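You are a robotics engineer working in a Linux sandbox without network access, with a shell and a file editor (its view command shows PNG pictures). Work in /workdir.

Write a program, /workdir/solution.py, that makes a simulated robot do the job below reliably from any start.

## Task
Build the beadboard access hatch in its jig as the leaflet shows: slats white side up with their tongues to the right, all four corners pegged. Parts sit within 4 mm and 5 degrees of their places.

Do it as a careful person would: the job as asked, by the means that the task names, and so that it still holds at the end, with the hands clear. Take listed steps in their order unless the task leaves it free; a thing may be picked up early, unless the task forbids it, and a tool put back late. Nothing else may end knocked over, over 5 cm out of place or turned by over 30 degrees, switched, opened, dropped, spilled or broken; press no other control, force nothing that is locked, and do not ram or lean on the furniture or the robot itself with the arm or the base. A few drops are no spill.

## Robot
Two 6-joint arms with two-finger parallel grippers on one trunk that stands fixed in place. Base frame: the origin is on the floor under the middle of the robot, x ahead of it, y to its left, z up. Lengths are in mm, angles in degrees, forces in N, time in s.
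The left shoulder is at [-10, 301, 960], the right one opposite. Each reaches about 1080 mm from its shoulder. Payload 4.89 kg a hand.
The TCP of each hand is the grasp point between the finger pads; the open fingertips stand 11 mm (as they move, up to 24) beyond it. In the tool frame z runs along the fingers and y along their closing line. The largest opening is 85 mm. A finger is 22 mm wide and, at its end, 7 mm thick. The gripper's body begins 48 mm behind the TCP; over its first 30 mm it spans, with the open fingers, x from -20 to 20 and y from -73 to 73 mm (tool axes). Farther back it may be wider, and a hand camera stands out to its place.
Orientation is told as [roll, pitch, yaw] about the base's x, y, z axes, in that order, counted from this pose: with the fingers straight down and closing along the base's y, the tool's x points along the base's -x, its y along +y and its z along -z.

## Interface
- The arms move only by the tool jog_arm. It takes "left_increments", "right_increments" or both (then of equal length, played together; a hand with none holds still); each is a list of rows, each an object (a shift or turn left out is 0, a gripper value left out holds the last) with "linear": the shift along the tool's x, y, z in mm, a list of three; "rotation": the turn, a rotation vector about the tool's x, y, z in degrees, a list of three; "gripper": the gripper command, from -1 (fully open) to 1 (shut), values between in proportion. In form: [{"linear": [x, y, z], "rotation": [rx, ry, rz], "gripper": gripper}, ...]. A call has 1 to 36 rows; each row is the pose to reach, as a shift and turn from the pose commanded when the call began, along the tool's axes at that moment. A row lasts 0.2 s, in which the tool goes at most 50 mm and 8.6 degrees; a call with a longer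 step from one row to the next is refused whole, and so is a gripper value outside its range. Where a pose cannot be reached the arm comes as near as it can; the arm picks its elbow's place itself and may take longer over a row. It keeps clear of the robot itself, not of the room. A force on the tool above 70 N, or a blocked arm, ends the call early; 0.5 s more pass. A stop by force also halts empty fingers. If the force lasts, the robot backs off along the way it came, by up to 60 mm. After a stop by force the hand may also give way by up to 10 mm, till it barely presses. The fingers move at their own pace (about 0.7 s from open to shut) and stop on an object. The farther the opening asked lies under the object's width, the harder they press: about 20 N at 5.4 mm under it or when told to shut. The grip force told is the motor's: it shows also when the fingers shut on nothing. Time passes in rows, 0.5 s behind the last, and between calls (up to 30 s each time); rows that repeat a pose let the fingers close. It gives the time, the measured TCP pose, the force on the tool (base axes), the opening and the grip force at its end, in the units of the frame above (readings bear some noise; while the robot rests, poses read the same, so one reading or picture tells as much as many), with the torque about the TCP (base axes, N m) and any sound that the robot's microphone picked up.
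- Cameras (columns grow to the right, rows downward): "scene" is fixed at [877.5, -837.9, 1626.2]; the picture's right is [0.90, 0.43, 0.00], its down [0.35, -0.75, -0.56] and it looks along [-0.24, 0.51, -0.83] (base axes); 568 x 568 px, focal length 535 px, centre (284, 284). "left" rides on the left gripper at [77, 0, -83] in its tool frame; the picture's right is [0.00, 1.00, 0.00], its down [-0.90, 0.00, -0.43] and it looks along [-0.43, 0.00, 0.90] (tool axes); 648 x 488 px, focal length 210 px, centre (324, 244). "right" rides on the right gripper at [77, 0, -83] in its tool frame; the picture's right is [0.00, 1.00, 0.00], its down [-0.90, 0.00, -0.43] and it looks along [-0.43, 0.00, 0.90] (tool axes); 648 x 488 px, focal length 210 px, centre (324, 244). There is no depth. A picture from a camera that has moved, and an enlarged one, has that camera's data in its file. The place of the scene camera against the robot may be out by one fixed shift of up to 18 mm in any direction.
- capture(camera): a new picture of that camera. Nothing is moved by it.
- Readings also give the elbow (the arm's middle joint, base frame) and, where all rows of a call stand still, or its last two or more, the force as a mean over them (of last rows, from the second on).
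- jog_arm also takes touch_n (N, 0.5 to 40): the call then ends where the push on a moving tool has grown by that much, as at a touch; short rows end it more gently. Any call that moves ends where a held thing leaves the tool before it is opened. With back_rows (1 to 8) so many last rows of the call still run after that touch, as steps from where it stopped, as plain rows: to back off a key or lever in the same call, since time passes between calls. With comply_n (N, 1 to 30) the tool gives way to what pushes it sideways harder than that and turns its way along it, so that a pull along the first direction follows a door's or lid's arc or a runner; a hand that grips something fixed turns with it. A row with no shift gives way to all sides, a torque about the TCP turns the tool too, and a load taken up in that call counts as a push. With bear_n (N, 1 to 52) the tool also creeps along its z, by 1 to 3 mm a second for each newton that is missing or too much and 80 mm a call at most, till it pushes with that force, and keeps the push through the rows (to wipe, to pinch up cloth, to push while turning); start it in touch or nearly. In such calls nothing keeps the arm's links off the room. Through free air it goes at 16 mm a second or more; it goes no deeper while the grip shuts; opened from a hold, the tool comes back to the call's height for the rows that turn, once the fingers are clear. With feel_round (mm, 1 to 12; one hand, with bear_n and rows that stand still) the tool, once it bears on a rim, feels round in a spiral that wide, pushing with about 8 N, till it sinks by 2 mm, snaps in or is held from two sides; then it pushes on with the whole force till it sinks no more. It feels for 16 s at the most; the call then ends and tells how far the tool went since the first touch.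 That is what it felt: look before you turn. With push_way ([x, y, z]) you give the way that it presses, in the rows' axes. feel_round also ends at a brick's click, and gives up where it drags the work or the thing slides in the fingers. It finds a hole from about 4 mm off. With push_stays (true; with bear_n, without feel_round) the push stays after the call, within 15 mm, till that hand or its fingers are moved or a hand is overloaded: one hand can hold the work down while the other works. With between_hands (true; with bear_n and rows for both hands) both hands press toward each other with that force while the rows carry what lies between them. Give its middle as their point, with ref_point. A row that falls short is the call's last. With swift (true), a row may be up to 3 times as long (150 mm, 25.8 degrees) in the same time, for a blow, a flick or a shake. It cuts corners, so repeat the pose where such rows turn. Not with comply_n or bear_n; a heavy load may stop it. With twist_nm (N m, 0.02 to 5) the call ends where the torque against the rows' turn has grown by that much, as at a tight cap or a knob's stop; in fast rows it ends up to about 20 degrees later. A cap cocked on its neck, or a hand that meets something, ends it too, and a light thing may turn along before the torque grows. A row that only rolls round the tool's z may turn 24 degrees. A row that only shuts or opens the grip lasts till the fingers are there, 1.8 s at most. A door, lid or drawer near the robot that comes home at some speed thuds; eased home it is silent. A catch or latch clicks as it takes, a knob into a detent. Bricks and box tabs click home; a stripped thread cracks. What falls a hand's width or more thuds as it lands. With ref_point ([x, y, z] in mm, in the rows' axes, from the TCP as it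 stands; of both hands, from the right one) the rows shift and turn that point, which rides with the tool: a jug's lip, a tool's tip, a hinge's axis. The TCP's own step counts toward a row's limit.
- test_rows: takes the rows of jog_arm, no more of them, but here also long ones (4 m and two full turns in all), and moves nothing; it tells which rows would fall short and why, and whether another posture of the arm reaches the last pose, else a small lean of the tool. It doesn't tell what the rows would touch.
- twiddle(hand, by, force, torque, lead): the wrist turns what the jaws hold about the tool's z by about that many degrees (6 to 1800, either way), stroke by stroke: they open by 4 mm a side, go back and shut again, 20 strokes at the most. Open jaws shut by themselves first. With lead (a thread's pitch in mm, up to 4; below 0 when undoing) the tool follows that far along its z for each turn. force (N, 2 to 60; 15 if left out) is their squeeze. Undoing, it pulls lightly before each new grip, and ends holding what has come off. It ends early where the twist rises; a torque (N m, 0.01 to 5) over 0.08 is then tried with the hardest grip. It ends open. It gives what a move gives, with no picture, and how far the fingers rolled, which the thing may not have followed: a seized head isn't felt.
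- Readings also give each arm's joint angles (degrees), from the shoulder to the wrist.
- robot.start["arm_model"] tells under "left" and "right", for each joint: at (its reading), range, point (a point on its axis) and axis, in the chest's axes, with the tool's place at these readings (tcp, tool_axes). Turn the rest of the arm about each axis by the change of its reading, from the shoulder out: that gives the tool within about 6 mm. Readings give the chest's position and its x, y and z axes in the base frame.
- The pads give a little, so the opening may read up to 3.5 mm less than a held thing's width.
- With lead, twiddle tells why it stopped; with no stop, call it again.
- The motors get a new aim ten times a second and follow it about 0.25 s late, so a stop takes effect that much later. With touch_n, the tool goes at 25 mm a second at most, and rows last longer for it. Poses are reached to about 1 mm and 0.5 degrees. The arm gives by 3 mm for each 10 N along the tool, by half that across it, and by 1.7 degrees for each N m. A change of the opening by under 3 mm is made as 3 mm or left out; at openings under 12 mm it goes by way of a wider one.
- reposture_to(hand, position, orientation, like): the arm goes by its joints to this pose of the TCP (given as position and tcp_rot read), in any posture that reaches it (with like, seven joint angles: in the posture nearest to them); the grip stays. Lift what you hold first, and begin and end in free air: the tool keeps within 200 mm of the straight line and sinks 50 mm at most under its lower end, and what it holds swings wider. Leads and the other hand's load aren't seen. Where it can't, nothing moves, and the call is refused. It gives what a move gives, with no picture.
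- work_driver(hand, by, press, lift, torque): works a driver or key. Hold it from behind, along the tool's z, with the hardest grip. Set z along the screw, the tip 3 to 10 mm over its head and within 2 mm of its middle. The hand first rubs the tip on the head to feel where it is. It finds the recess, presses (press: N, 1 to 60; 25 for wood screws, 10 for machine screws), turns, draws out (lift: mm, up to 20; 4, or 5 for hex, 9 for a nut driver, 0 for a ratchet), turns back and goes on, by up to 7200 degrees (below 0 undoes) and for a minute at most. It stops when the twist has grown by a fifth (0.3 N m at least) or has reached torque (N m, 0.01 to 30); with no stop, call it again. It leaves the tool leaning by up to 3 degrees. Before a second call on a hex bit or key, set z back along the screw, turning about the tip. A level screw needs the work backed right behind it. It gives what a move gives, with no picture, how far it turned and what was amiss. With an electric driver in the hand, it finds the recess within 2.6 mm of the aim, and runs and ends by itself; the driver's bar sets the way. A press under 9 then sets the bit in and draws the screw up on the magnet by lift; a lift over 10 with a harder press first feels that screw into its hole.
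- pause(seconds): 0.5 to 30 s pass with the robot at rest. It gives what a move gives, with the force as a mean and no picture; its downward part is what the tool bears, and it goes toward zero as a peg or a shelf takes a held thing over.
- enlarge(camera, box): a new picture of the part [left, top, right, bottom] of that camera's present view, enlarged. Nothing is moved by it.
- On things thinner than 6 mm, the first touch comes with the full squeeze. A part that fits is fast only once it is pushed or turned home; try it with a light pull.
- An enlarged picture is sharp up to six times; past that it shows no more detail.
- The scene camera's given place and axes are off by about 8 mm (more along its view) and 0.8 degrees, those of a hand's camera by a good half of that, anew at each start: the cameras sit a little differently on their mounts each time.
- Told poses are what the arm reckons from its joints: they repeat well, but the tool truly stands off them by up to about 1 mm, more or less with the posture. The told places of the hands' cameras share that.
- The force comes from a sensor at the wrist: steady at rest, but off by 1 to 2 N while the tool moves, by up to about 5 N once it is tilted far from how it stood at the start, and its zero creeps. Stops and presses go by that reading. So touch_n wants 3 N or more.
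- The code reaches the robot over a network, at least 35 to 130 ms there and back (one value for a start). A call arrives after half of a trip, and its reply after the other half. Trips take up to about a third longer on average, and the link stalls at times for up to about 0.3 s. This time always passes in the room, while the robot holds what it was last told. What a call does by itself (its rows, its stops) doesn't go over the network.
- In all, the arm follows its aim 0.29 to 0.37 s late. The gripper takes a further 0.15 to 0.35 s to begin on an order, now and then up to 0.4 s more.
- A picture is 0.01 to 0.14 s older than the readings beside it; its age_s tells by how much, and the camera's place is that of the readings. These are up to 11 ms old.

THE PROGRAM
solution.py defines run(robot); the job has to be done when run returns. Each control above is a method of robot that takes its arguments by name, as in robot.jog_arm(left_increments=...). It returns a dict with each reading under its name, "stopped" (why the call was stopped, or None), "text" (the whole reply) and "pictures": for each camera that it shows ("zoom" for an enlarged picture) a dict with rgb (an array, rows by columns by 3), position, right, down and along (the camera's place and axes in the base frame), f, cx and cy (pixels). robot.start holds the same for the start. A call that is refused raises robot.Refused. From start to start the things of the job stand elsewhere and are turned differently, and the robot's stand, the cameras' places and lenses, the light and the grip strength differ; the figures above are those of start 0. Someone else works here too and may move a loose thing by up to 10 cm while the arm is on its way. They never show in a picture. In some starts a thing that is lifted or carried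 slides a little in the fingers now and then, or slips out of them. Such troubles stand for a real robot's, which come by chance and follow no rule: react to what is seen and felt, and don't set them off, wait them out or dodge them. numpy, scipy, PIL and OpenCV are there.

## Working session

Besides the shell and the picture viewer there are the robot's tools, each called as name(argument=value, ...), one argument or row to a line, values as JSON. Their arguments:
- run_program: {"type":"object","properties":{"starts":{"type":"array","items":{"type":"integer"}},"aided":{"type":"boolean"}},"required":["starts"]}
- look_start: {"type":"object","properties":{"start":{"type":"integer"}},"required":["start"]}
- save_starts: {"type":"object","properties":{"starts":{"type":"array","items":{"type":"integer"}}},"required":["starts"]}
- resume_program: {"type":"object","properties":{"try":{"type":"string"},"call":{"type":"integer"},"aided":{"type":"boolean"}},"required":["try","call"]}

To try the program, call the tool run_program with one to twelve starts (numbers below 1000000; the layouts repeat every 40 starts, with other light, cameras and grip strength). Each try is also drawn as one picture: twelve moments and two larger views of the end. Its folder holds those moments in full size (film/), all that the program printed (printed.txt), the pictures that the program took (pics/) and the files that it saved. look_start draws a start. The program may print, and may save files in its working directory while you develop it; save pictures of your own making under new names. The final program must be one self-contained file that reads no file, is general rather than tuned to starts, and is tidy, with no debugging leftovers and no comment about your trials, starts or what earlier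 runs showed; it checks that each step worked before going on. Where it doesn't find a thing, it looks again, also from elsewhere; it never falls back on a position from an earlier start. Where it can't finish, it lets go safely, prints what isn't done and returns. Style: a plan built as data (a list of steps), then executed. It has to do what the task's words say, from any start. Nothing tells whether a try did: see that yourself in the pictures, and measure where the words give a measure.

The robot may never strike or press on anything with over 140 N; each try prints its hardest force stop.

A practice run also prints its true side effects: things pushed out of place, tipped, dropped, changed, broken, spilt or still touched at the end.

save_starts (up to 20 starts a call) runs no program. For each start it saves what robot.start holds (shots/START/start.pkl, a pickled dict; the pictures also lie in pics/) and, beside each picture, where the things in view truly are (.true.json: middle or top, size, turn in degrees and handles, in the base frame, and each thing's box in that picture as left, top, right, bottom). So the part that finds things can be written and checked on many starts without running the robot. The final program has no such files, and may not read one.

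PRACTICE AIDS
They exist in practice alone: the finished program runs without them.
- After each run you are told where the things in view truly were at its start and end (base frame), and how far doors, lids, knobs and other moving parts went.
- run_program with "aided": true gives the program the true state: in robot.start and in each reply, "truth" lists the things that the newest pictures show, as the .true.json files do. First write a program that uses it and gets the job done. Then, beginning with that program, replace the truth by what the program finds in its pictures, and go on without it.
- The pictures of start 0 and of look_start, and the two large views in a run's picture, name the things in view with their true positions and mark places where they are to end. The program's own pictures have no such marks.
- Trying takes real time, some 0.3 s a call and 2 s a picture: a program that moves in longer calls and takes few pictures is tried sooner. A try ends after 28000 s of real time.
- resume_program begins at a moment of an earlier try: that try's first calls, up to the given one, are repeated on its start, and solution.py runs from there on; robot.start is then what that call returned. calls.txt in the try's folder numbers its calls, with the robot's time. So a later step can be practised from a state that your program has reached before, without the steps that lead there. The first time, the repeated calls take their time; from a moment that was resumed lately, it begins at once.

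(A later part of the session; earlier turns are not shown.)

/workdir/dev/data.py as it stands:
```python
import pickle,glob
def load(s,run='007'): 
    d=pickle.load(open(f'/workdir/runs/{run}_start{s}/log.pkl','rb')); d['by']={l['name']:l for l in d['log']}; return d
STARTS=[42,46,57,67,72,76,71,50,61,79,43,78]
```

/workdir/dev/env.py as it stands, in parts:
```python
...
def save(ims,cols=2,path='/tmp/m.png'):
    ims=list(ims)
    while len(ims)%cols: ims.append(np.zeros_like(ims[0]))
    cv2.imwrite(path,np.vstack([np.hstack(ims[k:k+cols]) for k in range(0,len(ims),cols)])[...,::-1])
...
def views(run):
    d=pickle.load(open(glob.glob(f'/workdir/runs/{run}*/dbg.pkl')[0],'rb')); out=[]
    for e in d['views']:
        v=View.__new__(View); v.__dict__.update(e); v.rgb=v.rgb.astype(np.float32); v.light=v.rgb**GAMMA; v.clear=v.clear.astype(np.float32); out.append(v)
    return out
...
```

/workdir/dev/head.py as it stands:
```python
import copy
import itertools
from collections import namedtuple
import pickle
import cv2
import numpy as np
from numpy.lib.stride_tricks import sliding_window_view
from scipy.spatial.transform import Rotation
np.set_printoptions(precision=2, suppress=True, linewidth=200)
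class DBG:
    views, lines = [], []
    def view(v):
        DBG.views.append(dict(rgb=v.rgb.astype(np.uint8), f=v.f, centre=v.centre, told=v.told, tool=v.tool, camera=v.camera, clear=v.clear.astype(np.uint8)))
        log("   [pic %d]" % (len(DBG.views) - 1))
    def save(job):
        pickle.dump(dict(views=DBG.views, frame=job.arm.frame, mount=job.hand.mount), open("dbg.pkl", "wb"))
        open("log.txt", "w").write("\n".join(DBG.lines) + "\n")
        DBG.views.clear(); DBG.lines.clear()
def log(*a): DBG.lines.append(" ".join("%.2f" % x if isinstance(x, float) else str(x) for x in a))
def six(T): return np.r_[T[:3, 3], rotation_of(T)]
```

run_program(
  starts=[90,97,65,107,116,119,41,45,53,101,111,112],
)

```text
start 90: the program ran to its end; ended at 680 s after 329 calls; force stops 0; side effects: none; picture: runs/015_start90/film.png
truly, at the start (base frame, mm): grooved stile middle [511.0, -21.0, 752.0], turned 35.0 degrees; tenoned rail middle [572.0, 159.0, 752.0], turned -42.0 degrees; grooved stile middle [502.0, 115.0, 752.0], turned 46.0 degrees; tenoned rail middle [670.0, 180.0, 752.0], turned -48.0 degrees; beadboard slat middle [912.0, -396.0, 755.0], turned 45.0 degrees; button peg middle [631.0, -141.0, 762.0], turned -45.0 degrees; beadboard slat middle [967.0, -341.0, 755.0], turned 45.0 degrees; button peg middle [733.0, -249.0, 757.0], turned -85.0 degrees; beadboard slat middle [1021.0, -287.0, 755.0], turned 45.0 degrees; button peg middle [670.0, -248.0, 757.0], turned 152.0 degrees; beadboard slat middle [1076.0, -232.0, 755.0], turned 45.0 degrees; button peg middle [792.0, -289.0, 757.0], turned 120.0 degrees; leaflet middle [884.0, 201.0, 873.0], turned -47.0 degrees
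truly, at the end (base frame, mm): grooved stile middle [719.0, 16.0, 764.0], turned -45.0 degrees; tenoned rail middle [730.0, -118.0, 764.0], turned -45.0 degrees; grooved stile middle [864.0, -129.0, 764.0], turned 135.0 degrees; tenoned rail middle [854.0, 6.0, 764.0], turned 135.0 degrees; beadboard slat middle [746.0, -11.0, 764.0], turned -45.0 degrees; button peg middle [662.0, -55.0, 770.0], turned -45.0 degrees; beadboard slat middle [777.0, -40.0, 764.0], turned -45.0 degrees; button peg middle [922.0, -57.0, 770.0], turned -83.0 degrees; beadboard slat middle [807.0, -70.0, 764.0], turned -45.0 degrees; button peg middle [791.0, 75.0, 770.0], turned 146.0 degrees; beadboard slat middle [836.0, -100.0, 764.0], turned -45.0 degrees; button peg middle [793.0, -187.0, 770.0], turned 124.0 degrees; leaflet middle [884.0, 201.0, 873.0], turned -47.0 degrees

start 97: the program ran to its end; ended at 702 s after 355 calls; force stops 0; side effects: none; picture: runs/015_start97/film.png
truly, at the start (base frame, mm): grooved stile middle [462.0, 38.0, 752.0], turned 49.0 degrees; tenoned rail middle [557.0, 150.0, 752.0], turned -46.0 degrees; grooved stile middle [499.0, 117.0, 752.0], turned 44.0 degrees; tenoned rail middle [648.0, 226.0, 752.0], turned -32.0 degrees; beadboard slat middle [912.0, -396.0, 755.0], turned 45.0 degrees; button peg middle [631.0, -141.0, 762.0], turned -45.0 degrees; beadboard slat middle [967.0, -341.0, 755.0], turned 45.0 degrees; button peg middle [660.0, -123.0, 746.0], turned 13.0 degrees; beadboard slat middle [1021.0, -287.0, 755.0], turned 45.0 degrees; button peg middle [747.0, -223.0, 757.0], turned -89.0 degrees; beadboard slat middle [1076.0, -233.0, 755.0], turned 45.0 degrees; button peg middle [849.0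, -249.0, 757.0], turned -93.0 degrees; leaflet middle [956.0, 190.0, 873.0], turned -40.0 degrees
truly, at the end (base frame, mm): grooved stile middle [719.0, 16.0, 764.0], turned -45.0 degrees; tenoned rail middle [730.0, -118.0, 764.0], turned -45.0 degrees; grooved stile middle [865.0, -129.0, 764.0], turned 135.0 degrees; tenoned rail middle [854.0, 6.0, 764.0], turned 135.0 degrees; beadboard slat middle [746.0, -11.0, 764.0], turned -45.0 degrees; button peg middle [661.0, -55.0, 770.0], turned -45.0 degrees; beadboard slat middle [776.0, -41.0, 764.0], turned -45.0 degrees; button peg middle [923.0, -58.0, 770.0], turned -55.0 degrees; beadboard slat middle [806.0, -71.0, 764.0], turned -45.0 degrees; button peg middle [791.0, 74.0, 770.0], turned -44.0 degrees; beadboard slat middle [836.0, -101.0, 764.0], turned -45.0 degrees; button peg middle [793.0, -186.0, 770.0], turned -97.0 degrees; leaflet middle [956.0, 190.0, 873.0], turned -40.0 degrees

start 65: the program ran to its end; ended at 437 s after 188 calls; force stops 0; side effects: none; picture: runs/015_start65/film.png
truly, at the start (base frame, mm): grooved stile middle [480.0, 2.0, 752.0], turned -146.0 degrees; tenoned rail middle [604.0, 115.0, 752.0], turned -50.0 degrees; grooved stile middle [539.0, 75.0, 752.0], turned 43.0 degrees; tenoned rail middle [650.0, 179.0, 752.0], turned -41.0 degrees; beadboard slat middle [913.0, -393.0, 755.0], turned 46.0 degrees; button peg middle [697.0, -160.0, 757.0], turned 180.0 degrees; beadboard slat middle [967.0, -341.0, 755.0], turned 45.0 degrees; button peg middle [564.0, -135.0, 757.0], turned 63.0 degrees; beadboard slat middle [1021.0, -287.0, 755.0], turned 45.0 degrees; button peg middle [669.0, -217.0, 757.0], turned -55.0 degrees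; beadboard slat middle [1076.0, -233.0, 755.0], turned 45.0 degrees; button peg middle [792.0, -256.0, 757.0], turned 41.0 degrees
truly, at the end (base frame, mm): grooved stile middle [719.0, 16.0, 764.0], turned -45.0 degrees; tenoned rail middle [730.0, -119.0, 764.0], turned -45.0 degrees; grooved stile middle [539.0, 75.0, 752.0], turned 43.0 degrees; tenoned rail middle [854.0, 6.0, 764.0], turned 135.0 degrees; beadboard slat middle [746.0, -11.0, 764.0], turned -45.0 degrees; button peg middle [697.0, -160.0, 757.0], turned 180.0 degrees; beadboard slat middle [777.0, -40.0, 764.0], turned -45.0 degrees; button peg middle [564.0, -135.0, 757.0], turned 63.0 degrees; beadboard slat middle [937.0, -391.0, 755.0], turned 58.0 degrees; button peg middle [669.0, -217.0, 757.0], turned -55.0 degrees; beadboard slat middle [953.0, -351.0, 755.0], turned 58.0 degrees; button peg middle [792.0, -256.0, 757.0], turned 41.0 degrees; finished sample shelf middle [1245.0, -156.0, 792.0], turned 135.0 degrees
Trouble with 'slide the third slat into the grooves': the slat is not where it was seen
Trouble with 'slide the third slat into the grooves': the slat is not where it was seen
Trouble with 'slide the third slat into the grooves': the slat is not where it was seen
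Trouble with 'slide the third slat into the grooves': the slat is not where it was seen
Trouble with 'slide the third slat into the grooves': the fingers met something beside the slat
Trouble with 'slide the third slat into the grooves': the slat is not where it was seen
Not done: slide the third slat into the grooves; slide the fourth slat into the grooves; slide the right stile onto the tenons; peg the far left corner; peg the far right corner; peg the near left corner; peg the near right corner; look the hatch over

start 107: the program ran to its end; ended at 715 s after 341 calls; force stops 0; side effects: none; picture: runs/015_start107/film.png
truly, at the start (base frame, mm): grooved stile middle [448.0, 65.0, 752.0], turned 41.0 degrees; tenoned rail middle [557.0, 158.0, 752.0], turned 143.0 degrees; grooved stile middle [516.0, 92.0, 752.0], turned 45.0 degrees; tenoned rail middle [679.0, 239.0, 752.0], turned 125.0 degrees; beadboard slat middle [912.0, -396.0, 755.0], turned 45.0 degrees; button peg middle [592.0, -77.0, 757.0], turned -84.0 degrees; beadboard slat middle [967.0, -341.0, 755.0], turned 45.0 degrees; button peg middle [726.0, -190.0, 746.0], turned -179.0 degrees; beadboard slat middle [1021.0, -287.0, 755.0], turned 45.0 degrees; button peg middle [726.0, -254.0, 757.0], turned -29.0 degrees; beadboard slat middle [1076.0, -233.0, 755.0], turned 45.0 degrees; button peg middle [849.0, -248.0, 757.0], turned 154.0 degrees
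truly, at the end (base frame, mm): grooved stile middle [720.0, 16.0, 764.0], turned -45.0 degrees; tenoned rail middle [730.0, -119.0, 764.0], turned -45.0 degrees; grooved stile middle [865.0, -130.0, 764.0], turned 135.0 degrees; tenoned rail middle [855.0, 4.0, 764.0], turned 135.0 degrees; beadboard slat middle [747.0, -12.0, 764.0], turned -46.0 degrees; button peg middle [793.0, -187.0, 770.0], turned -80.0 degrees; beadboard slat middle [777.0, -42.0, 764.0], turned -46.0 degrees; button peg middle [792.0, 73.0, 770.0], turned -77.0 degrees; beadboard slat middle [807.0, -72.0, 764.0], turned -46.0 degrees; button peg middle [924.0, -58.0, 770.0], turned -81.0 degrees; beadboard slat middle [837.0, -101.0, 764.0], turned -46.0 degrees; button peg middle [662.0, -56.0, 770.0], turned 149.0 degrees; leaflet middle [940.0, 221.0, 873.0], turned -48.0 degrees

start 116: the program ran to its end; ended at 700 s after 332 calls; force stops 0; side effects: none; picture: runs/015_start116/film.png
truly, at the start (base frame, mm): grooved stile middle [490.0, 8.0, 752.0], turned 50.0 degrees; tenoned rail middle [587.0, 146.0, 752.0], turned -43.0 degrees; grooved stile middle [508.0, 103.0, 752.0], turned 44.0 degrees; tenoned rail middle [639.0, 198.0, 752.0], turned -47.0 degrees; beadboard slat middle [858.0, -368.0, 754.0], turned 49.0 degrees; button peg middle [594.0, -88.0, 757.0], turned -23.0 degrees; beadboard slat middle [925.0, -296.0, 754.0], turned 36.0 degrees; button peg middle [615.0, -172.0, 757.0], turned 5.0 degrees; beadboard slat middle [1021.0, -287.0, 755.0], turned 45.0 degrees; button peg middle [777.0, -293.0, 757.0], turned -14.0 degrees; beadboard slat middle [1057.0, -169.0, 754.0], turned 49.0 degrees; button peg middle [732.0,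 -246.0, 756.0], turned 124.0 degrees; leaflet middle [798.0, 266.0, 873.0], turned -39.0 degrees
truly, at the end (base frame, mm): grooved stile middle [719.0, 16.0, 764.0], turned -45.0 degrees; tenoned rail middle [730.0, -119.0, 764.0], turned -45.0 degrees; grooved stile middle [864.0, -129.0, 764.0], turned 135.0 degrees; tenoned rail middle [854.0, 6.0, 764.0], turned 135.0 degrees; beadboard slat middle [746.0, -11.0, 764.0], turned -45.0 degrees; button peg middle [793.0, -187.0, 770.0], turned -26.0 degrees; beadboard slat middle [777.0, -40.0, 764.0], turned -45.0 degrees; button peg middle [922.0, -57.0, 770.0], turned 12.0 degrees; beadboard slat middle [806.0, -71.0, 764.0], turned -45.0 degrees; button peg middle [661.0, -56.0, 770.0], turned -12.0 degrees; beadboard slat middle [837.0, -100.0, 764.0], turned -45.0 degrees; button peg middle [790.0, 74.0, 770.0], turned 57.0 degrees; leaflet middle [798.0, 266.0, 873.0], turned -39.0 degrees

start 119: the program ran to its end; ended at 673 s after 325 calls; force stops 0; side effects: none; picture: runs/015_start119/film.png
truly, at the start (base frame, mm): grooved stile middle [472.0, 12.0, 752.0], turned 44.0 degrees; tenoned rail middle [544.0, 176.0, 752.0], turned 127.0 degrees; grooved stile middle [514.0, 84.0, 752.0], turned 47.0 degrees; tenoned rail middle [612.0, 250.0, 752.0], turned -50.0 degrees; beadboard slat middle [912.0, -396.0, 755.0], turned 45.0 degrees; button peg middle [632.0, -103.0, 757.0], turned 83.0 degrees; beadboard slat middle [967.0, -341.0, 755.0], turned 45.0 degrees; button peg middle [718.0, -184.0, 757.0], turned -70.0 degrees; beadboard slat middle [1023.0, -286.0, 755.0], turned 44.0 degrees; button peg middle [688.0, -148.0, 757.0], turned 160.0 degrees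; beadboard slat middle [1033.0, -186.0, 754.0], turned 52.0 degrees; button peg middle [770.0, -255.0, 757.0], turned 164.0 degrees; leaflet middle [936.0, 184.0, 873.0], turned -34.0 degrees
truly, at the end (base frame, mm): grooved stile middle [720.0, 17.0, 764.0], turned -45.0 degrees; tenoned rail middle [730.0, -118.0, 764.0], turned -45.0 degrees; grooved stile middle [864.0, -129.0, 764.0], turned 135.0 degrees; tenoned rail middle [854.0, 6.0, 764.0], turned 135.0 degrees; beadboard slat middle [747.0, -10.0, 764.0], turned -45.0 degrees; button peg middle [792.0, -187.0, 770.0], turned 86.0 degrees; beadboard slat middle [777.0, -40.0, 764.0], turned -45.0 degrees; button peg middle [791.0, 74.0, 770.0], turned -73.0 degrees; beadboard slat middle [807.0, -70.0, 764.0], turned -45.0 degrees; button peg middle [923.0, -57.0, 770.0], turned 163.0 degrees; beadboard slat middle [837.0, -100.0, 764.0], turned -45.0 degrees; button peg middle [661.0, -55.0, 770.0], turned 171.0 degrees; leaflet middle [936.0, 184.0, 873.0], turned -34.0 degrees

start 41: the program ran to its end; ended at 486 s after 239 calls; force stops 0; side effects: none; picture: runs/015_start41/film.png
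truly, at the start (base frame, mm): grooved stile middle [413.0, -89.0, 752.0], turned 41.0 degrees; tenoned rail middle [496.0, 63.0, 752.0], turned -36.0 degrees; grooved stile middle [453.0, -13.0, 752.0], turned 45.0 degrees; tenoned rail middle [569.0, 130.0, 752.0], turned 125.0 degrees; beadboard slat middle [877.0, -502.0, 755.0], turned 45.0 degrees; button peg middle [595.0, -293.0, 757.0], turned -94.0 degrees; beadboard slat middle [931.0, -447.0, 755.0], turned 45.0 degrees; button peg middle [645.0, -246.0, 757.0], turned -109.0 degrees; beadboard slat middle [986.0, -393.0, 755.0], turned 45.0 degrees; button peg middle [637.0, -333.0, 757.0], turned -9.0 degrees; beadboard slat middle [1063.0, -314.0, 755.0], turned 46.0 degrees; button peg middle [755.0, -387.0, 757.0], turned 144.0 degrees; leaflet middle [844.0, 113.0, 873.0], turned -41.0 degrees
truly, at the end (base frame, mm): grooved stile middle [684.0, -90.0, 764.0], turned -45.0 degrees; tenoned rail middle [694.0, -225.0, 764.0], turned -45.0 degrees; grooved stile middle [453.0, -13.0, 752.0], turned 45.0 degrees; tenoned rail middle [819.0, -100.0, 764.0], turned 135.0 degrees; beadboard slat middle [711.0, -117.0, 764.0], turned -45.0 degrees; button peg middle [595.0, -293.0, 757.0], turned -94.0 degrees; beadboard slat middle [741.0, -147.0, 764.0], turned -45.0 degrees; button peg middle [645.0, -246.0, 757.0], turned -109.0 degrees; beadboard slat middle [771.0, -177.0, 764.0], turned -45.0 degrees; button peg middle [637.0, -333.0, 757.0], turned -9.0 degrees; beadboard slat middle [960.0, -416.0, 755.0], turned 46.0 degrees; button peg middle [749.0, -392.0, 746.0], turned 132.0 degrees; finished sample shelf middle [1209.0, -261.0, 792.0], turned 135.0 degrees
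Trouble with 'slide the first slat into the grooves': the hand was stopped on its way: stopped in row 6 (right hand): the held thing left the tool; the commanded pose is now the measured one
Trouble with 'slide the fourth slat into the grooves': the slat is not where it was seen
Trouble with 'slide the fourth slat into the grooves': the hand was stopped on its way: stopped in row 3 (right hand): the held thing left the tool; the commanded pose is now the measured one
Trouble with 'slide the fourth slat into the grooves': the slat is not where it was seen
Trouble with 'slide the fourth slat into the grooves': the slat is not where it was seen
Trouble with 'slide the fourth slat into the grooves': the slat is not where it was seen
Trouble with 'slide the fourth slat into the grooves': the slat is not where it was seen
Not done: slide the fourth slat into the grooves; slide the right stile onto the tenons; peg the far left corner; peg the far right corner; peg the near left corner; peg the near right corner; look the hatch over

start 45: the program ran to its end; ended at 364 s after 179 calls; force stops 0; side effects: none; picture: runs/015_start45/film.png
truly, at the start (base frame, mm): grooved stile middle [395.0, -75.0, 752.0], turned 44.0 degrees; tenoned rail middle [563.0, 59.0, 752.0], turned -39.0 degrees; grooved stile middle [471.0, -15.0, 752.0], turned 38.0 degrees; tenoned rail middle [643.0, 97.0, 752.0], turned 129.0 degrees; beadboard slat middle [823.0, -461.0, 753.0], turned 33.0 degrees; button peg middle [622.0, -227.0, 757.0], turned 120.0 degrees; beadboard slat middle [931.0, -447.0, 755.0], turned 45.0 degrees; button peg middle [574.0, -213.0, 757.0], turned 168.0 degrees; beadboard slat middle [986.0, -393.0, 755.0], turned 45.0 degrees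; button peg middle [646.0, -256.0, 757.0], turned -178.0 degrees; beadboard slat middle [1046.0, -334.0, 755.0], turned 42.0 degrees; button peg middle [688.0, -403.0, 757.0], turned 122.0 degrees; leaflet middle [865.0, 140.0, 873.0], turned -51.0 degrees
truly, at the end (base frame, mm): grooved stile middle [684.0, -90.0, 764.0], turned -45.0 degrees; tenoned rail middle [695.0, -224.0, 764.0], turned -45.0 degrees; grooved stile middle [471.0, -15.0, 752.0], turned 38.0 degrees; tenoned rail middle [818.0, -100.0, 764.0], turned 135.0 degrees; beadboard slat middle [711.0, -117.0, 764.0], turned -45.0 degrees; button peg middle [622.0, -227.0, 757.0], turned 120.0 degrees; beadboard slat middle [907.0, -490.0, 755.0], turned 66.0 degrees; button peg middle [574.0, -213.0, 757.0], turned 168.0 degrees; beadboard slat middle [933.0, -455.0, 755.0], turned 66.0 degrees; button peg middle [646.0, -256.0, 757.0], turned -178.0 degrees; beadboard slat middle [956.0, -419.0, 755.0], turned 66.0 degrees; button peg middle [688.0, -403.0, 757.0], turned 122.0 degrees; finished sample shelf middle [1209.0, -261.0, 792.0], turned 135.0 degrees
Trouble with 'slide the second slat into the grooves': the fingers met something beside the slat
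Trouble with 'slide the second slat into the grooves': the fingers met something beside the slat
Trouble with 'slide the second slat into the grooves': the fingers met something beside the slat
Trouble with 'slide the second slat into the grooves': the fingers met something beside the slat
Trouble with 'slide the second slat into the grooves': the fingers met something beside the slat
Trouble with 'slide the second slat into the grooves': the fingers met something beside the slat
Not done: slide the second slat into the grooves; slide the third slat into the grooves; slide the fourth slat into the grooves; slide the right stile onto the tenons; peg the far left corner; peg the far right corner; peg the near left corner; peg the near right corner; look the hatch over

start 53: the program ran to its end; ended at 642 s after 336 calls; force stops 0; side effects: none; picture: runs/015_start53/film.png
truly, at the start (base frame, mm): grooved stile middle [447.0, -13.0, 752.0], turned 51.0 degrees; tenoned rail middle [597.0, 56.0, 752.0], turned -48.0 degrees; grooved stile middle [513.0, 33.0, 752.0], turned 41.0 degrees; tenoned rail middle [635.0, 159.0, 752.0], turned 140.0 degrees; beadboard slat middle [912.0, -467.0, 755.0], turned 45.0 degrees; button peg middle [609.0, -69.0, 757.0], turned -86.0 degrees; beadboard slat middle [967.0, -412.0, 755.0], turned 45.0 degrees; button peg middle [600.0, -188.0, 757.0], turned -65.0 degrees; beadboard slat middle [1021.0, -358.0, 755.0], turned 45.0 degrees; button peg middle [699.0, -238.0, 757.0], turned 31.0 degrees; beadboard slat middle [1049.0, -250.0, 754.0], turned 37.0 degrees; button peg middle [607.0, -254.0, 757.0], turned 153.0 degrees; leaflet middle [897.0, 142.0, 873.0], turned -44.0 degrees
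truly, at the end (base frame, mm): grooved stile middle [719.0, -55.0, 764.0], turned -45.0 degrees; tenoned rail middle [729.0, -189.0, 764.0], turned -45.0 degrees; grooved stile middle [864.0, -200.0, 764.0], turned 135.0 degrees; tenoned rail middle [854.0, -65.0, 764.0], turned 135.0 degrees; beadboard slat middle [747.0, -81.0, 764.0], turned -45.0 degrees; button peg middle [793.0, -258.0, 770.0], turned -80.0 degrees; beadboard slat middle [777.0, -111.0, 764.0], turned -45.0 degrees; button peg middle [661.0, -126.0, 770.0], turned -61.0 degrees; beadboard slat middle [807.0, -141.0, 764.0], turned -45.0 degrees; button peg middle [791.0, 4.0, 770.0], turned 32.0 degrees; beadboard slat middle [836.0, -171.0, 764.0], turned -45.0 degrees; button peg middle [922.0, -128.0, 770.0], turned 146.0 degrees; leaflet middle [897.0, 142.0, 873.0], turned -44.0 degrees

start 101: the program ran to its end; ended at 654 s after 336 calls; force stops 0; side effects: none; picture: runs/015_start101/film.png
truly, at the start (base frame, mm): grooved stile middle [460.0, -182.0, 752.0], turned 45.0 degrees; tenoned rail middle [537.0, -39.0, 752.0], turned -40.0 degrees; grooved stile middle [393.0, -11.0, 752.0], turned 39.0 degrees; tenoned rail middle [619.0, 1.0, 752.0], turned -47.0 degrees; beadboard slat middle [797.0, -521.0, 751.0], turned 57.0 degrees; button peg middle [588.0, -346.0, 757.0], turned -155.0 degrees; beadboard slat middle [931.0, -518.0, 755.0], turned 45.0 degrees; button peg middle [632.0, -144.0, 757.0], turned -158.0 degrees; beadboard slat middle [986.0, -464.0, 755.0], turned 45.0 degrees; button peg middle [728.0, -396.0, 757.0], turned 86.0 degrees; beadboard slat middle [1017.0, -343.0, 754.0], turned 53.0 degrees; button peg middle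 [599.0, -401.0, 757.0], turned -104.0 degrees; leaflet middle [793.0, 96.0, 873.0], turned -34.0 degrees
truly, at the end (base frame, mm): grooved stile middle [684.0, -161.0, 764.0], turned -45.0 degrees; tenoned rail middle [694.0, -295.0, 764.0], turned -45.0 degrees; grooved stile middle [829.0, -305.0, 764.0], turned 135.0 degrees; tenoned rail middle [818.0, -171.0, 764.0], turned 135.0 degrees; beadboard slat middle [711.0, -187.0, 764.0], turned -45.0 degrees; button peg middle [626.0, -233.0, 770.0], turned -152.0 degrees; beadboard slat middle [741.0, -217.0, 764.0], turned -45.0 degrees; button peg middle [758.0, -363.0, 770.0], turned -158.0 degrees; beadboard slat middle [771.0, -247.0, 764.0], turned -45.0 degrees; button peg middle [887.0, -234.0, 770.0], turned 100.0 degrees; beadboard slat middle [801.0, -277.0, 764.0], turned -45.0 degrees; button peg middle [755.0, -103.0, 770.0], turned -102.0 degrees; leaflet middle [793.0, 96.0, 873.0], turned -34.0 degrees
Trouble with 'slide the near rail into the left stile': the rail is not where it was seen
Trouble with 'slide the third slat into the grooves': the fingers met something beside the slat

start 111: the program ran to its end; ended at 696 s after 360 calls; force stops 0; side effects: none; picture: runs/015_start111/film.png
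truly, at the start (base frame, mm): grooved stile middle [464.0, -260.0, 752.0], turned 56.0 degrees; tenoned rail middle [548.0, -86.0, 752.0], turned -38.0 degrees; grooved stile middle [504.0, -172.0, 752.0], turned 47.0 degrees; tenoned rail middle [643.0, -40.0, 752.0], turned 137.0 degrees; beadboard slat middle [877.0, -643.0, 755.0], turned 45.0 degrees; button peg middle [611.0, -366.0, 757.0], turned -115.0 degrees; beadboard slat middle [931.0, -588.0, 755.0], turned 47.0 degrees; button peg middle [690.0, -426.0, 757.0], turned -134.0 degrees; beadboard slat middle [986.0, -534.0, 755.0], turned 45.0 degrees; button peg middle [824.0, -488.0, 757.0], turned 154.0 degrees; beadboard slat middle [997.0, -435.0, 754.0], turned 53.0 degrees; button peg middle [717.0, -467.0, 757.0], turned 151.0 degrees; leaflet middle [880.0, -15.0, 873.0], turned -46.0 degrees
truly, at the end (base frame, mm): grooved stile middle [684.0, -232.0, 764.0], turned -45.0 degrees; tenoned rail middle [694.0, -366.0, 764.0], turned -45.0 degrees; grooved stile middle [829.0, -377.0, 764.0], turned 135.0 degrees; tenoned rail middle [818.0, -242.0, 764.0], turned 135.0 degrees; beadboard slat middle [710.0, -259.0, 764.0], turned -45.0 degrees; button peg middle [626.0, -303.0, 770.0], turned -119.0 degrees; beadboard slat middle [741.0, -288.0, 764.0], turned -45.0 degrees; button peg middle [755.0, -174.0, 770.0], turned 60.0 degrees; beadboard slat middle [771.0, -318.0, 764.0], turned -45.0 degrees; button peg middle [757.0, -434.0, 770.0], turned 147.0 degrees; beadboard slat middle [801.0, -348.0, 764.0], turned -45.0 degrees; button peg middle [887.0, -305.0, 770.0], turned 150.0 degrees; leaflet middle [880.0, -15.0, 873.0], turned -46.0 degrees
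Trouble with 'peg the far left corner': the hand was stopped on its way: stopped in row 8 (right hand): the held thing left the tool; the commanded pose is now the measured one

start 112: the program ran to its end; ended at 671 s after 331 calls; force stops 0; side effects: none; picture: runs/015_start112/film.png
truly, at the start (base frame, mm): grooved stile middle [370.0, -27.0, 752.0], turned 37.0 degrees; tenoned rail middle [538.0, 60.0, 752.0], turned 125.0 degrees; grooved stile middle [486.0, -34.0, 752.0], turned 44.0 degrees; tenoned rail middle [563.0, 160.0, 752.0], turned 136.0 degrees; beadboard slat middle [877.0, -502.0, 755.0], turned 45.0 degrees; button peg middle [595.0, -247.0, 762.0], turned -45.0 degrees; beadboard slat middle [931.0, -447.0, 755.0], turned 45.0 degrees; button peg middle [615.0, -218.0, 757.0], turned 109.0 degrees; beadboard slat middle [986.0, -393.0, 755.0], turned 45.0 degrees; button peg middle [710.0, -334.0, 756.0], turned 172.0 degrees; beadboard slat middle [1040.0, -338.0, 755.0], turned 45.0 degrees; button peg middle [537.0, -232.0, 757.0], turned 41.0 degrees; leaflet middle [856.0, 116.0, 873.0], turned -51.0 degrees
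truly, at the end (base frame, mm): grooved stile middle [684.0, -90.0, 764.0], turned -45.0 degrees; tenoned rail middle [694.0, -225.0, 764.0], turned -45.0 degrees; grooved stile middle [829.0, -235.0, 764.0], turned 135.0 degrees; tenoned rail middle [818.0, -100.0, 764.0], turned 135.0 degrees; beadboard slat middle [711.0, -117.0, 764.0], turned -45.0 degrees; button peg middle [625.0, -162.0, 770.0], turned -45.0 degrees; beadboard slat middle [741.0, -147.0, 764.0], turned -45.0 degrees; button peg middle [887.0, -163.0, 770.0], turned 105.0 degrees; beadboard slat middle [771.0, -177.0, 764.0], turned -45.0 degrees; button peg middle [755.0, -32.0, 770.0], turned 34.0 degrees; beadboard slat middle [801.0, -206.0, 764.0], turned -45.0 degrees; button peg middle [757.0, -293.0, 770.0], turned 37.0 degrees; leaflet middle [856.0, 116.0, 873.0], turned -51.0 degrees
Trouble with 'peg the far right corner': the peg is not where it was seen
```

```bash
cd /workdir && awk '/== slide the first slat/{f=1} f' runs/015_start65/log.txt | grep -v "    board\|in hand\|lowered\|level\|slid \|check\|push" | cut -c1-200 | head -70
```

```text
== slide the first slat into the grooves
   [pic 20]
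  seen -2.00 [('slat', 449.0, -77.0, -1.0, -180, 1), ('slat', 449.0, 75.0, 0.0, -180, 3), ('slat', 449.0, -1.0, 0.0, -180, 1), ('slat', 447.0, -152.0, -1.0, -179, 2)]
   [pic 21]
  hover slat [-1.85  0.83 -0.65 -1.28  0.31 -0.09] 1.00 0.19407135 z -1.2 slope 0.7 3.90 (0, 0, 9)
  grip 46.80 26.70 [-0.13  0.25  0.79] [ 0.39 -0.62 -2.    0.3  -0.2   0.12]
   [pic 22]
   [pic 23]
   [pic 24]
   [pic 25]
   [pic 26]
== slide the second slat into the grooves
   [pic 27]
  seen -2.00 [('slat', 449.0, -77.0, -0.0, -180, 1), ('slat', 449.0, 75.0, -0.0, -180, 2)]
   [pic 28]
  hover slat [-1.99  0.43 -1.54 -1.4   0.49 -0.12] 1.00 0.16934371 z -1.7 slope 0.9 3.90 (0, 0, 9)
  grip 47.20 27.00 [-0.21  0.17  0.84] [-0.03  0.04 -0.17 -0.1   0.1   0.02]
   [pic 29]
   [pic 30]
   [pic 31]
   [pic 32]
== slide the third slat into the grooves
   [pic 33]
  seen -2.00 [('slat', 449.0, 75.0, -0.0, -180, 2)]
  drawing 40 0 180 -2.36 [ 2.05  0.07 -0.5 ]
    pressed -2.36 [ 1.77 -0.49  2.2 ]
    drawn [  -0.28 -179.38   -2.46] [1.41 2.55 3.4 ] None
   [pic 34]
  seen -2.00 [('slat', 447.0, -94.0, -2.0, -167, 1), ('slat', 465.0, -134.0, -3.0, -167, 1), ('slat', 447.0, 36.0, -0.0, -90, 1)]
  TROUBLE the slat is not where it was seen [446.14  33.44  27.47] 14.40
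   [pic 35]
  seen -2.00 [('slat', 447.0, -94.0, -2.0, -167, 1), ('slat', 464.0, -134.0, -3.0, -167, 1)]
   [pic 36]
  hover slat [-0.84  0.11  1.29  0.47 -0.21 -0.14] 0.69 0.112315655 z -1.4 slope 0.7 -2.28 (0, 0, 9)
  TROUBLE the slat is not where it was seen [ 464.22 -134.27   72.27] 59.20
   [pic 37]
  seen -2.00 [('slat', 447.0, -94.0, -2.0, -167, 1), ('slat', 464.0, -134.0, -2.0, -167, 1), ('slat', 445.0, 37.0, -1.0, -89, 2)]
  TROUBLE the slat is not where it was seen [444.23  33.94  27.07] 13.60
   [pic 38]
  seen -2.00 [('slat', 447.0, -94.0, -2.0, -167, 1), ('slat', 464.0, -134.0, -2.0, -167, 1), ('slat', 446.0, 27.0, -1.0, -90, 1)]
  TROUBLE the slat is not where it was seen [445.51  26.73  26.97] 14.40
   [pic 39]
  seen -2.00 [('slat', 447.0, -94.0, -2.0, -167, 1), ('slat', 464.0, -134.0, -2.0, -167, 1)]
   [pic 40]
  hover slat [-0.48  0.47 -1.28 -0.61 -1.57 -0.13] 0.85 0.14197439 z -3.4 slope 1.5 -2.18 (0, 0, 9)
  met 7.60 stopped in row 6 (right hand): the force on the tool changed by as much as was asked; the commanded pose now lies on the row's line, as far along as the tool got
  TROUBLE the fingers met something beside the slat [447.29 -93.2   27.37] 56.40
   [pic 41]
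  seen -2.00 [('slat', 447.0, -94.0, -2.0, -167, 1), ('slat', 464.0, -134.0, -2.0, -167, 1)]
   [pic 42]
  seen -2.00 [('slat', 447.0, -94.0, -1.0, -167, 0)]
   [pic 43]
  hover slat [-0.52 -0.11 -1.61 -1.01 -1.13 -0.06] 0.83 0.12253046 z -2.9 slope 1.3 3.90 (0, 0, 9)
  TROUBLE the slat is not where it was seen [447.08 -94.97  73.07] 59.20
```

```bash
cd /workdir && for s in 45 41; do echo "#### $s"; awk '/== slide the first slat/{f=1} f' runs/015_start$s/log.txt | grep -v "    board\|in hand\|lowered\|level\|slid \|check\|push" | cut -c1-170 | head -75; done
```

```text
#### 45
== slide the first slat into the grooves
   [pic 21]
  seen -2.00 [('slat', 449.0, -1.0, -1.0, 180, 1), ('slat', 449.0, -77.0, -0.0, 180, 1), ('slat', 384.0, -163.0, -2.0, 167, 4), ('slat', 450.0, 83.0, -1.0, 178, 0)]
   [pic 22]
  hover slat [-0.83  0.91 -1.68 -1.18  2.4   0.87] 1.00 0.18766958 z -3.6 slope 6.6 3.90 (0, 0, 9)
  grip 47.30 19.90 [-0.69 -0.74  0.66] [-0.2   0.07 -0.48  0.01  0.23 -0.07]
   [pic 23]
   [pic 24]
   [pic 25]
   [pic 26]
== slide the second slat into the grooves
   [pic 27]
  seen -2.00 [('slat', 449.0, -1.0, -2.0, 180, 1), ('slat', 450.0, 82.0, -1.0, 177, 1)]
  drawing 20 0 40 -0.63 [-0.99 -1.13  0.  ]
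    pressed -0.63 [-1.34 -0.64  1.6 ]
    drawn [ -0.36 -39.34  -0.73] [-1.41  1.13  1.5 ] None
   [pic 28]
  seen -2.00 [('slat', 450.0, 82.0, -1.0, 178, 0), ('slat', 449.0, -83.0, -2.0, -180, 1)]
   [pic 29]
  hover slat [-0.56 -0.13  0.   -0.05 -0.18 -0.08] 0.68 0.1508475 z -2.0 slope 0.8 3.90 (0, 0, 9)
  met 6.22 stopped in row 6 (right hand): the force on the tool changed by as much as was asked; the commanded pose now lies on the row's line, as far along as the tool g
  TROUBLE the fingers met something beside the slat [449.56 -82.73  27.41] 55.90
   [pic 30]
  seen -2.00 [('slat', 450.0, 83.0, -1.0, 178, 1), ('slat', 449.0, -83.0, -2.0, -180, 1)]
   [pic 31]
  hover slat [-0.65 -0.18 -0.25  0.04 -0.25 -0.2 ] 0.68 0.20114374 z -2.1 slope 0.9 3.90 (0, 0, 9)
  met 5.83 stopped in row 6 (right hand): the force on the tool changed by as much as was asked; the commanded pose now lies on the row's line, as far along as the tool g
  TROUBLE the fingers met something beside the slat [450.19 -82.09  26.91] 55.90
   [pic 32]
  seen -2.00 [('slat', 450.0, 82.0, -1.0, 178, 1), ('slat', 449.0, -83.0, -2.0, -180, 1)]
  drawing 25 0 140 -1.61 [-1.2  -0.64 -0.2 ]
    pressed -1.71 [-0.71 -0.57  2.4 ]
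    drawn [   0.38 -139.32   -1.71] [-1.2   1.34  3.  ] None
   [pic 33]
  seen -2.00 [('slat', 463.0, -125.0, -3.0, -159, 1)]
   [pic 34]
  hover slat [-0.12 -0.29  0.62 -0.07 -0.02 -0.18] 0.70 0.162296 z -2.0 slope 0.7 3.90 (0, 0, 9)
  met 5.91 stopped in row 5 (right hand): the force on the tool changed by as much as was asked; the commanded pose now lies on the row's line, as far along as the tool g
  TROUBLE the fingers met something beside the slat [ 463.51 -124.37   27.11] 55.90
   [pic 35]
  seen -2.00 [('slat', 462.0, -125.0, -2.0, -159, 1)]
   [pic 36]
  hover slat [-0.68  0.05  0.35 -0.28  0.5  -0.1 ] 0.70 0.17260194 z -1.8 slope 0.9 3.90 (0, 0, 9)
  met 5.97 stopped in row 6 (right hand): the force on the tool changed by as much as was asked; the commanded pose now lies on the row's line, as far along as the tool g
  TROUBLE the fingers met something beside the slat [ 463.01 -123.88   27.41] 55.90
   [pic 37]
  seen -2.00 [('slat', 446.0, -40.0, -3.0, -159, 1), ('slat', 462.0, -125.0, -3.0, -159, 1)]
   [pic 38]
  hover slat [-0.32 -0.21 -1.12  0.4  -1.38  0.08] 0.87 0.14327091 z -4.0 slope 1.0 3.90 (0, 0, 9)
  met 7.96 stopped in row 5 (right hand): the force on the tool changed by as much as was asked; the commanded pose now lies on the row's line, as far along as the tool g
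  TROUBLE the fingers met something beside the slat [446.92 -38.82  27.11] 56.40
   [pic 39]
  seen -2.00 [('slat', 447.0, -40.0, -3.0, -159, 1), ('slat', 462.0, -125.0, -2.0, -159, 0)]
   [pic 40]
  hover slat [-0.07  0.2  -1.1   0.97 -1.68  0.03] 0.87 0.13730246 z -4.1 slope 1.4 3.90 (0, 0, 9)
  met 8.16 stopped in row 5 (right hand): the force on the tool changed by as much as was asked; the commanded pose now lies on the row's line, as far along as the tool g
  TROUBLE the fingers met something beside the slat [446.5  -40.09  27.21] 56.40
#### 41
== slide the first slat into the grooves
   [pic 21]
  seen -2.00 [('slat', 449.0, -77.0, 1.0, 180, 1), ('slat', 449.0, -0.0, -0.0, -180, 1), ('slat', 449.0, 110.0, -1.0, -179, 2), ('slat', 449.0, -153.0, -0.0, 180, 2)]
   [pic 22]
  hover slat [-2.04 -0.13 -1.12 -1.3   1.35  0.41] 1.00 0.25720352 z -1.5 slope 0.9 3.90 (0, 0, 9)
  grip 47.20 43.20 [-0.5  -0.16  0.61] [ 0.3  -0.17 -0.28 -0.2   0.3  -0.34]
   [pic 23]
  TROUBLE the hand was stopped on its way: stopped in row 6 (right hand): the held thing left the tool; the commanded pose is now the measured one [ 297.08 -146.73   65.0
   [pic 24]
  seen -2.00 [('slat', 354.0, -141.0, 0.0, 163, 3)]
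   [pic 25]
  hover slat [-0.76 -0.54 -1.07  2.52  1.2  -0.05] 1.00 0.24496597 z -1.0 slope 0.4 3.90 (0, 0, 9)
  grip 47.20 43.50 [-0.33  0.11  0.67] [ 0.04 -0.03 -0.65  0.1   0.1  -0.03]
   [pic 26]
   [pic 27]
   [pic 28]
   [pic 29]
== slide the second slat into the grooves
   [pic 30]
  seen -2.00 [('slat', 450.0, -0.0, -0.0, 180, 1), ('slat', 449.0, 109.0, -0.0, -179, 2), ('slat', 450.0, -76.0, -0.0, 180, 1)]
   [pic 31]
  hover slat [-1.25 -0.08 -1.5   0.27  1.13  0.08] 1.00 0.22490275 z -1.6 slope 1.1 3.90 (0, 0, 9)
  grip 47.20 44.00 [-0.63  0.16  0.66] [ 0.33 -0.04 -0.27  0.1   0.    0.07]
   [pic 32]
   [pic 33]
   [pic 34]
   [pic 35]
== slide the third slat into the grooves
   [pic 36]
  seen -2.00 [('slat', 448.0, 109.0, -1.0, -179, 2), ('slat', 449.0, -0.0, -0.0, -180, 1)]
  drawing 20 0 40 -2.37 [-1.28  1.27  0.8 ]
    pressed -2.47 [-1.77  0.63  3.5 ]
    drawn [  0.13 -39.33  -2.37] [-1.43  2.96  3.4 ] None
   [pic 37]
  seen -2.00 [('slat', 448.0, 109.0, -0.0, -179, 2), ('slat', 449.0, -40.0, 0.0, 180, 1)]
   [pic 38]
  hover slat [-1.92 -0.41 -2.6   0.4   1.34 -0.  ] 1.00 0.21054655 z -2.2 slope 0.7 3.90 (0, 0, 9)
  grip 47.20 44.00 [-0.42  0.23  0.49] [-0.54  0.26  0.17 -0.   -0.2  -0.11]
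   [pic 39]
   [pic 40]
   [pic 41]
   [pic 42]
== slide the fourth slat into the grooves
   [pic 43]
  seen -2.00 [('slat', 448.0, 109.0, -0.0, -179, 3)]
  drawing 35 0 160 -2.16 [-1.21  2.05 -0.1 ]
    pressed -2.26 [-1.84  1.41  2.5 ]
    drawn [   0.01 -158.89   -2.06] [-0.8   4.03  3.2 ] None
   [pic 44]
  seen -2.00 [('slat', 447.0, -49.0, 0.0, -179, 1)]
   [pic 45]
  hover slat [-1.48 -0.55 -1.7   0.21  1.32  0.04] 1.00 0.0748086 z -1.2 slope 0.8 3.90 (0, 0, 9)
  TROUBLE the slat is not where it was seen [447.35 -49.71  75.46] 59.20
   [pic 46]
  seen -2.00 [('slat', 447.0, -49.0, -0.0, -179, 1)]
   [pic 47]
  hover slat [-1.12 -0.36 -1.7  -0.18  1.33  0.18] 1.00 0.16544151 z -2.1 slope 0.5 3.90 (0, 0, 9)
  grip 47.20 43.80 [-0.54  0.31  0.79] [ 0.38 -0.32  0.51  0.2  -0.1   0.23]
  TROUBLE the hand was stopped on its way: stopped in row 3 (right hand): the held thing left the tool; the commanded pose is now the measured one [448.33 -48.57  51.16] 
   [pic 48]
  seen -2.00 [('slat', 447.0, -35.0, 0.0, -179, 1)]
   [pic 49]
  hover slat [-1.41 -0.38 -1.3   0.    1.3   0.03] 1.00 0.04674071 z -1.2 slope 0.7 3.90 (0, 0, 9)
  TROUBLE the slat is not where it was seen [447.07 -34.64  74.76] 59.20
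   [pic 50]
  seen -2.00 [('slat', 447.0, -34.0, 0.0, -180, 1)]
   [pic 51]
  hover slat [-1.12 -0.72 -1.58  0.94  1.18  0.14] 1.00 0.09209603 z -1.5 slope 0.6 3.90 (0, 0, 9)
  TROUBLE the slat is not where it was seen [447.35 -34.08  74.96] 59.20
   [pic 52]
  seen -2.00 [('slat', 447.0, -35.0, 0.0, -179, 0)]
   [pic 53]
  seen -2.00 [('slat', 447.0, -36.0, 0.0, -179, 2)]
   [pic 54]
  seen -2.00 [('slat', 447.0, -34.0, -0.0, -180, 1)]
```

```bash
cd /workdir/dev && python3 -c "
from env import *
A=views('015_start65'); B=views('015_start45'); C=views('015_start41')
ims=[A[20],A[27],A[33],B[27],B[28],B[33],C[45],C[47],C[49]]
save([v.rgb.astype(np.uint8) for v in ims],3)
"
```

```text
(no output)
```

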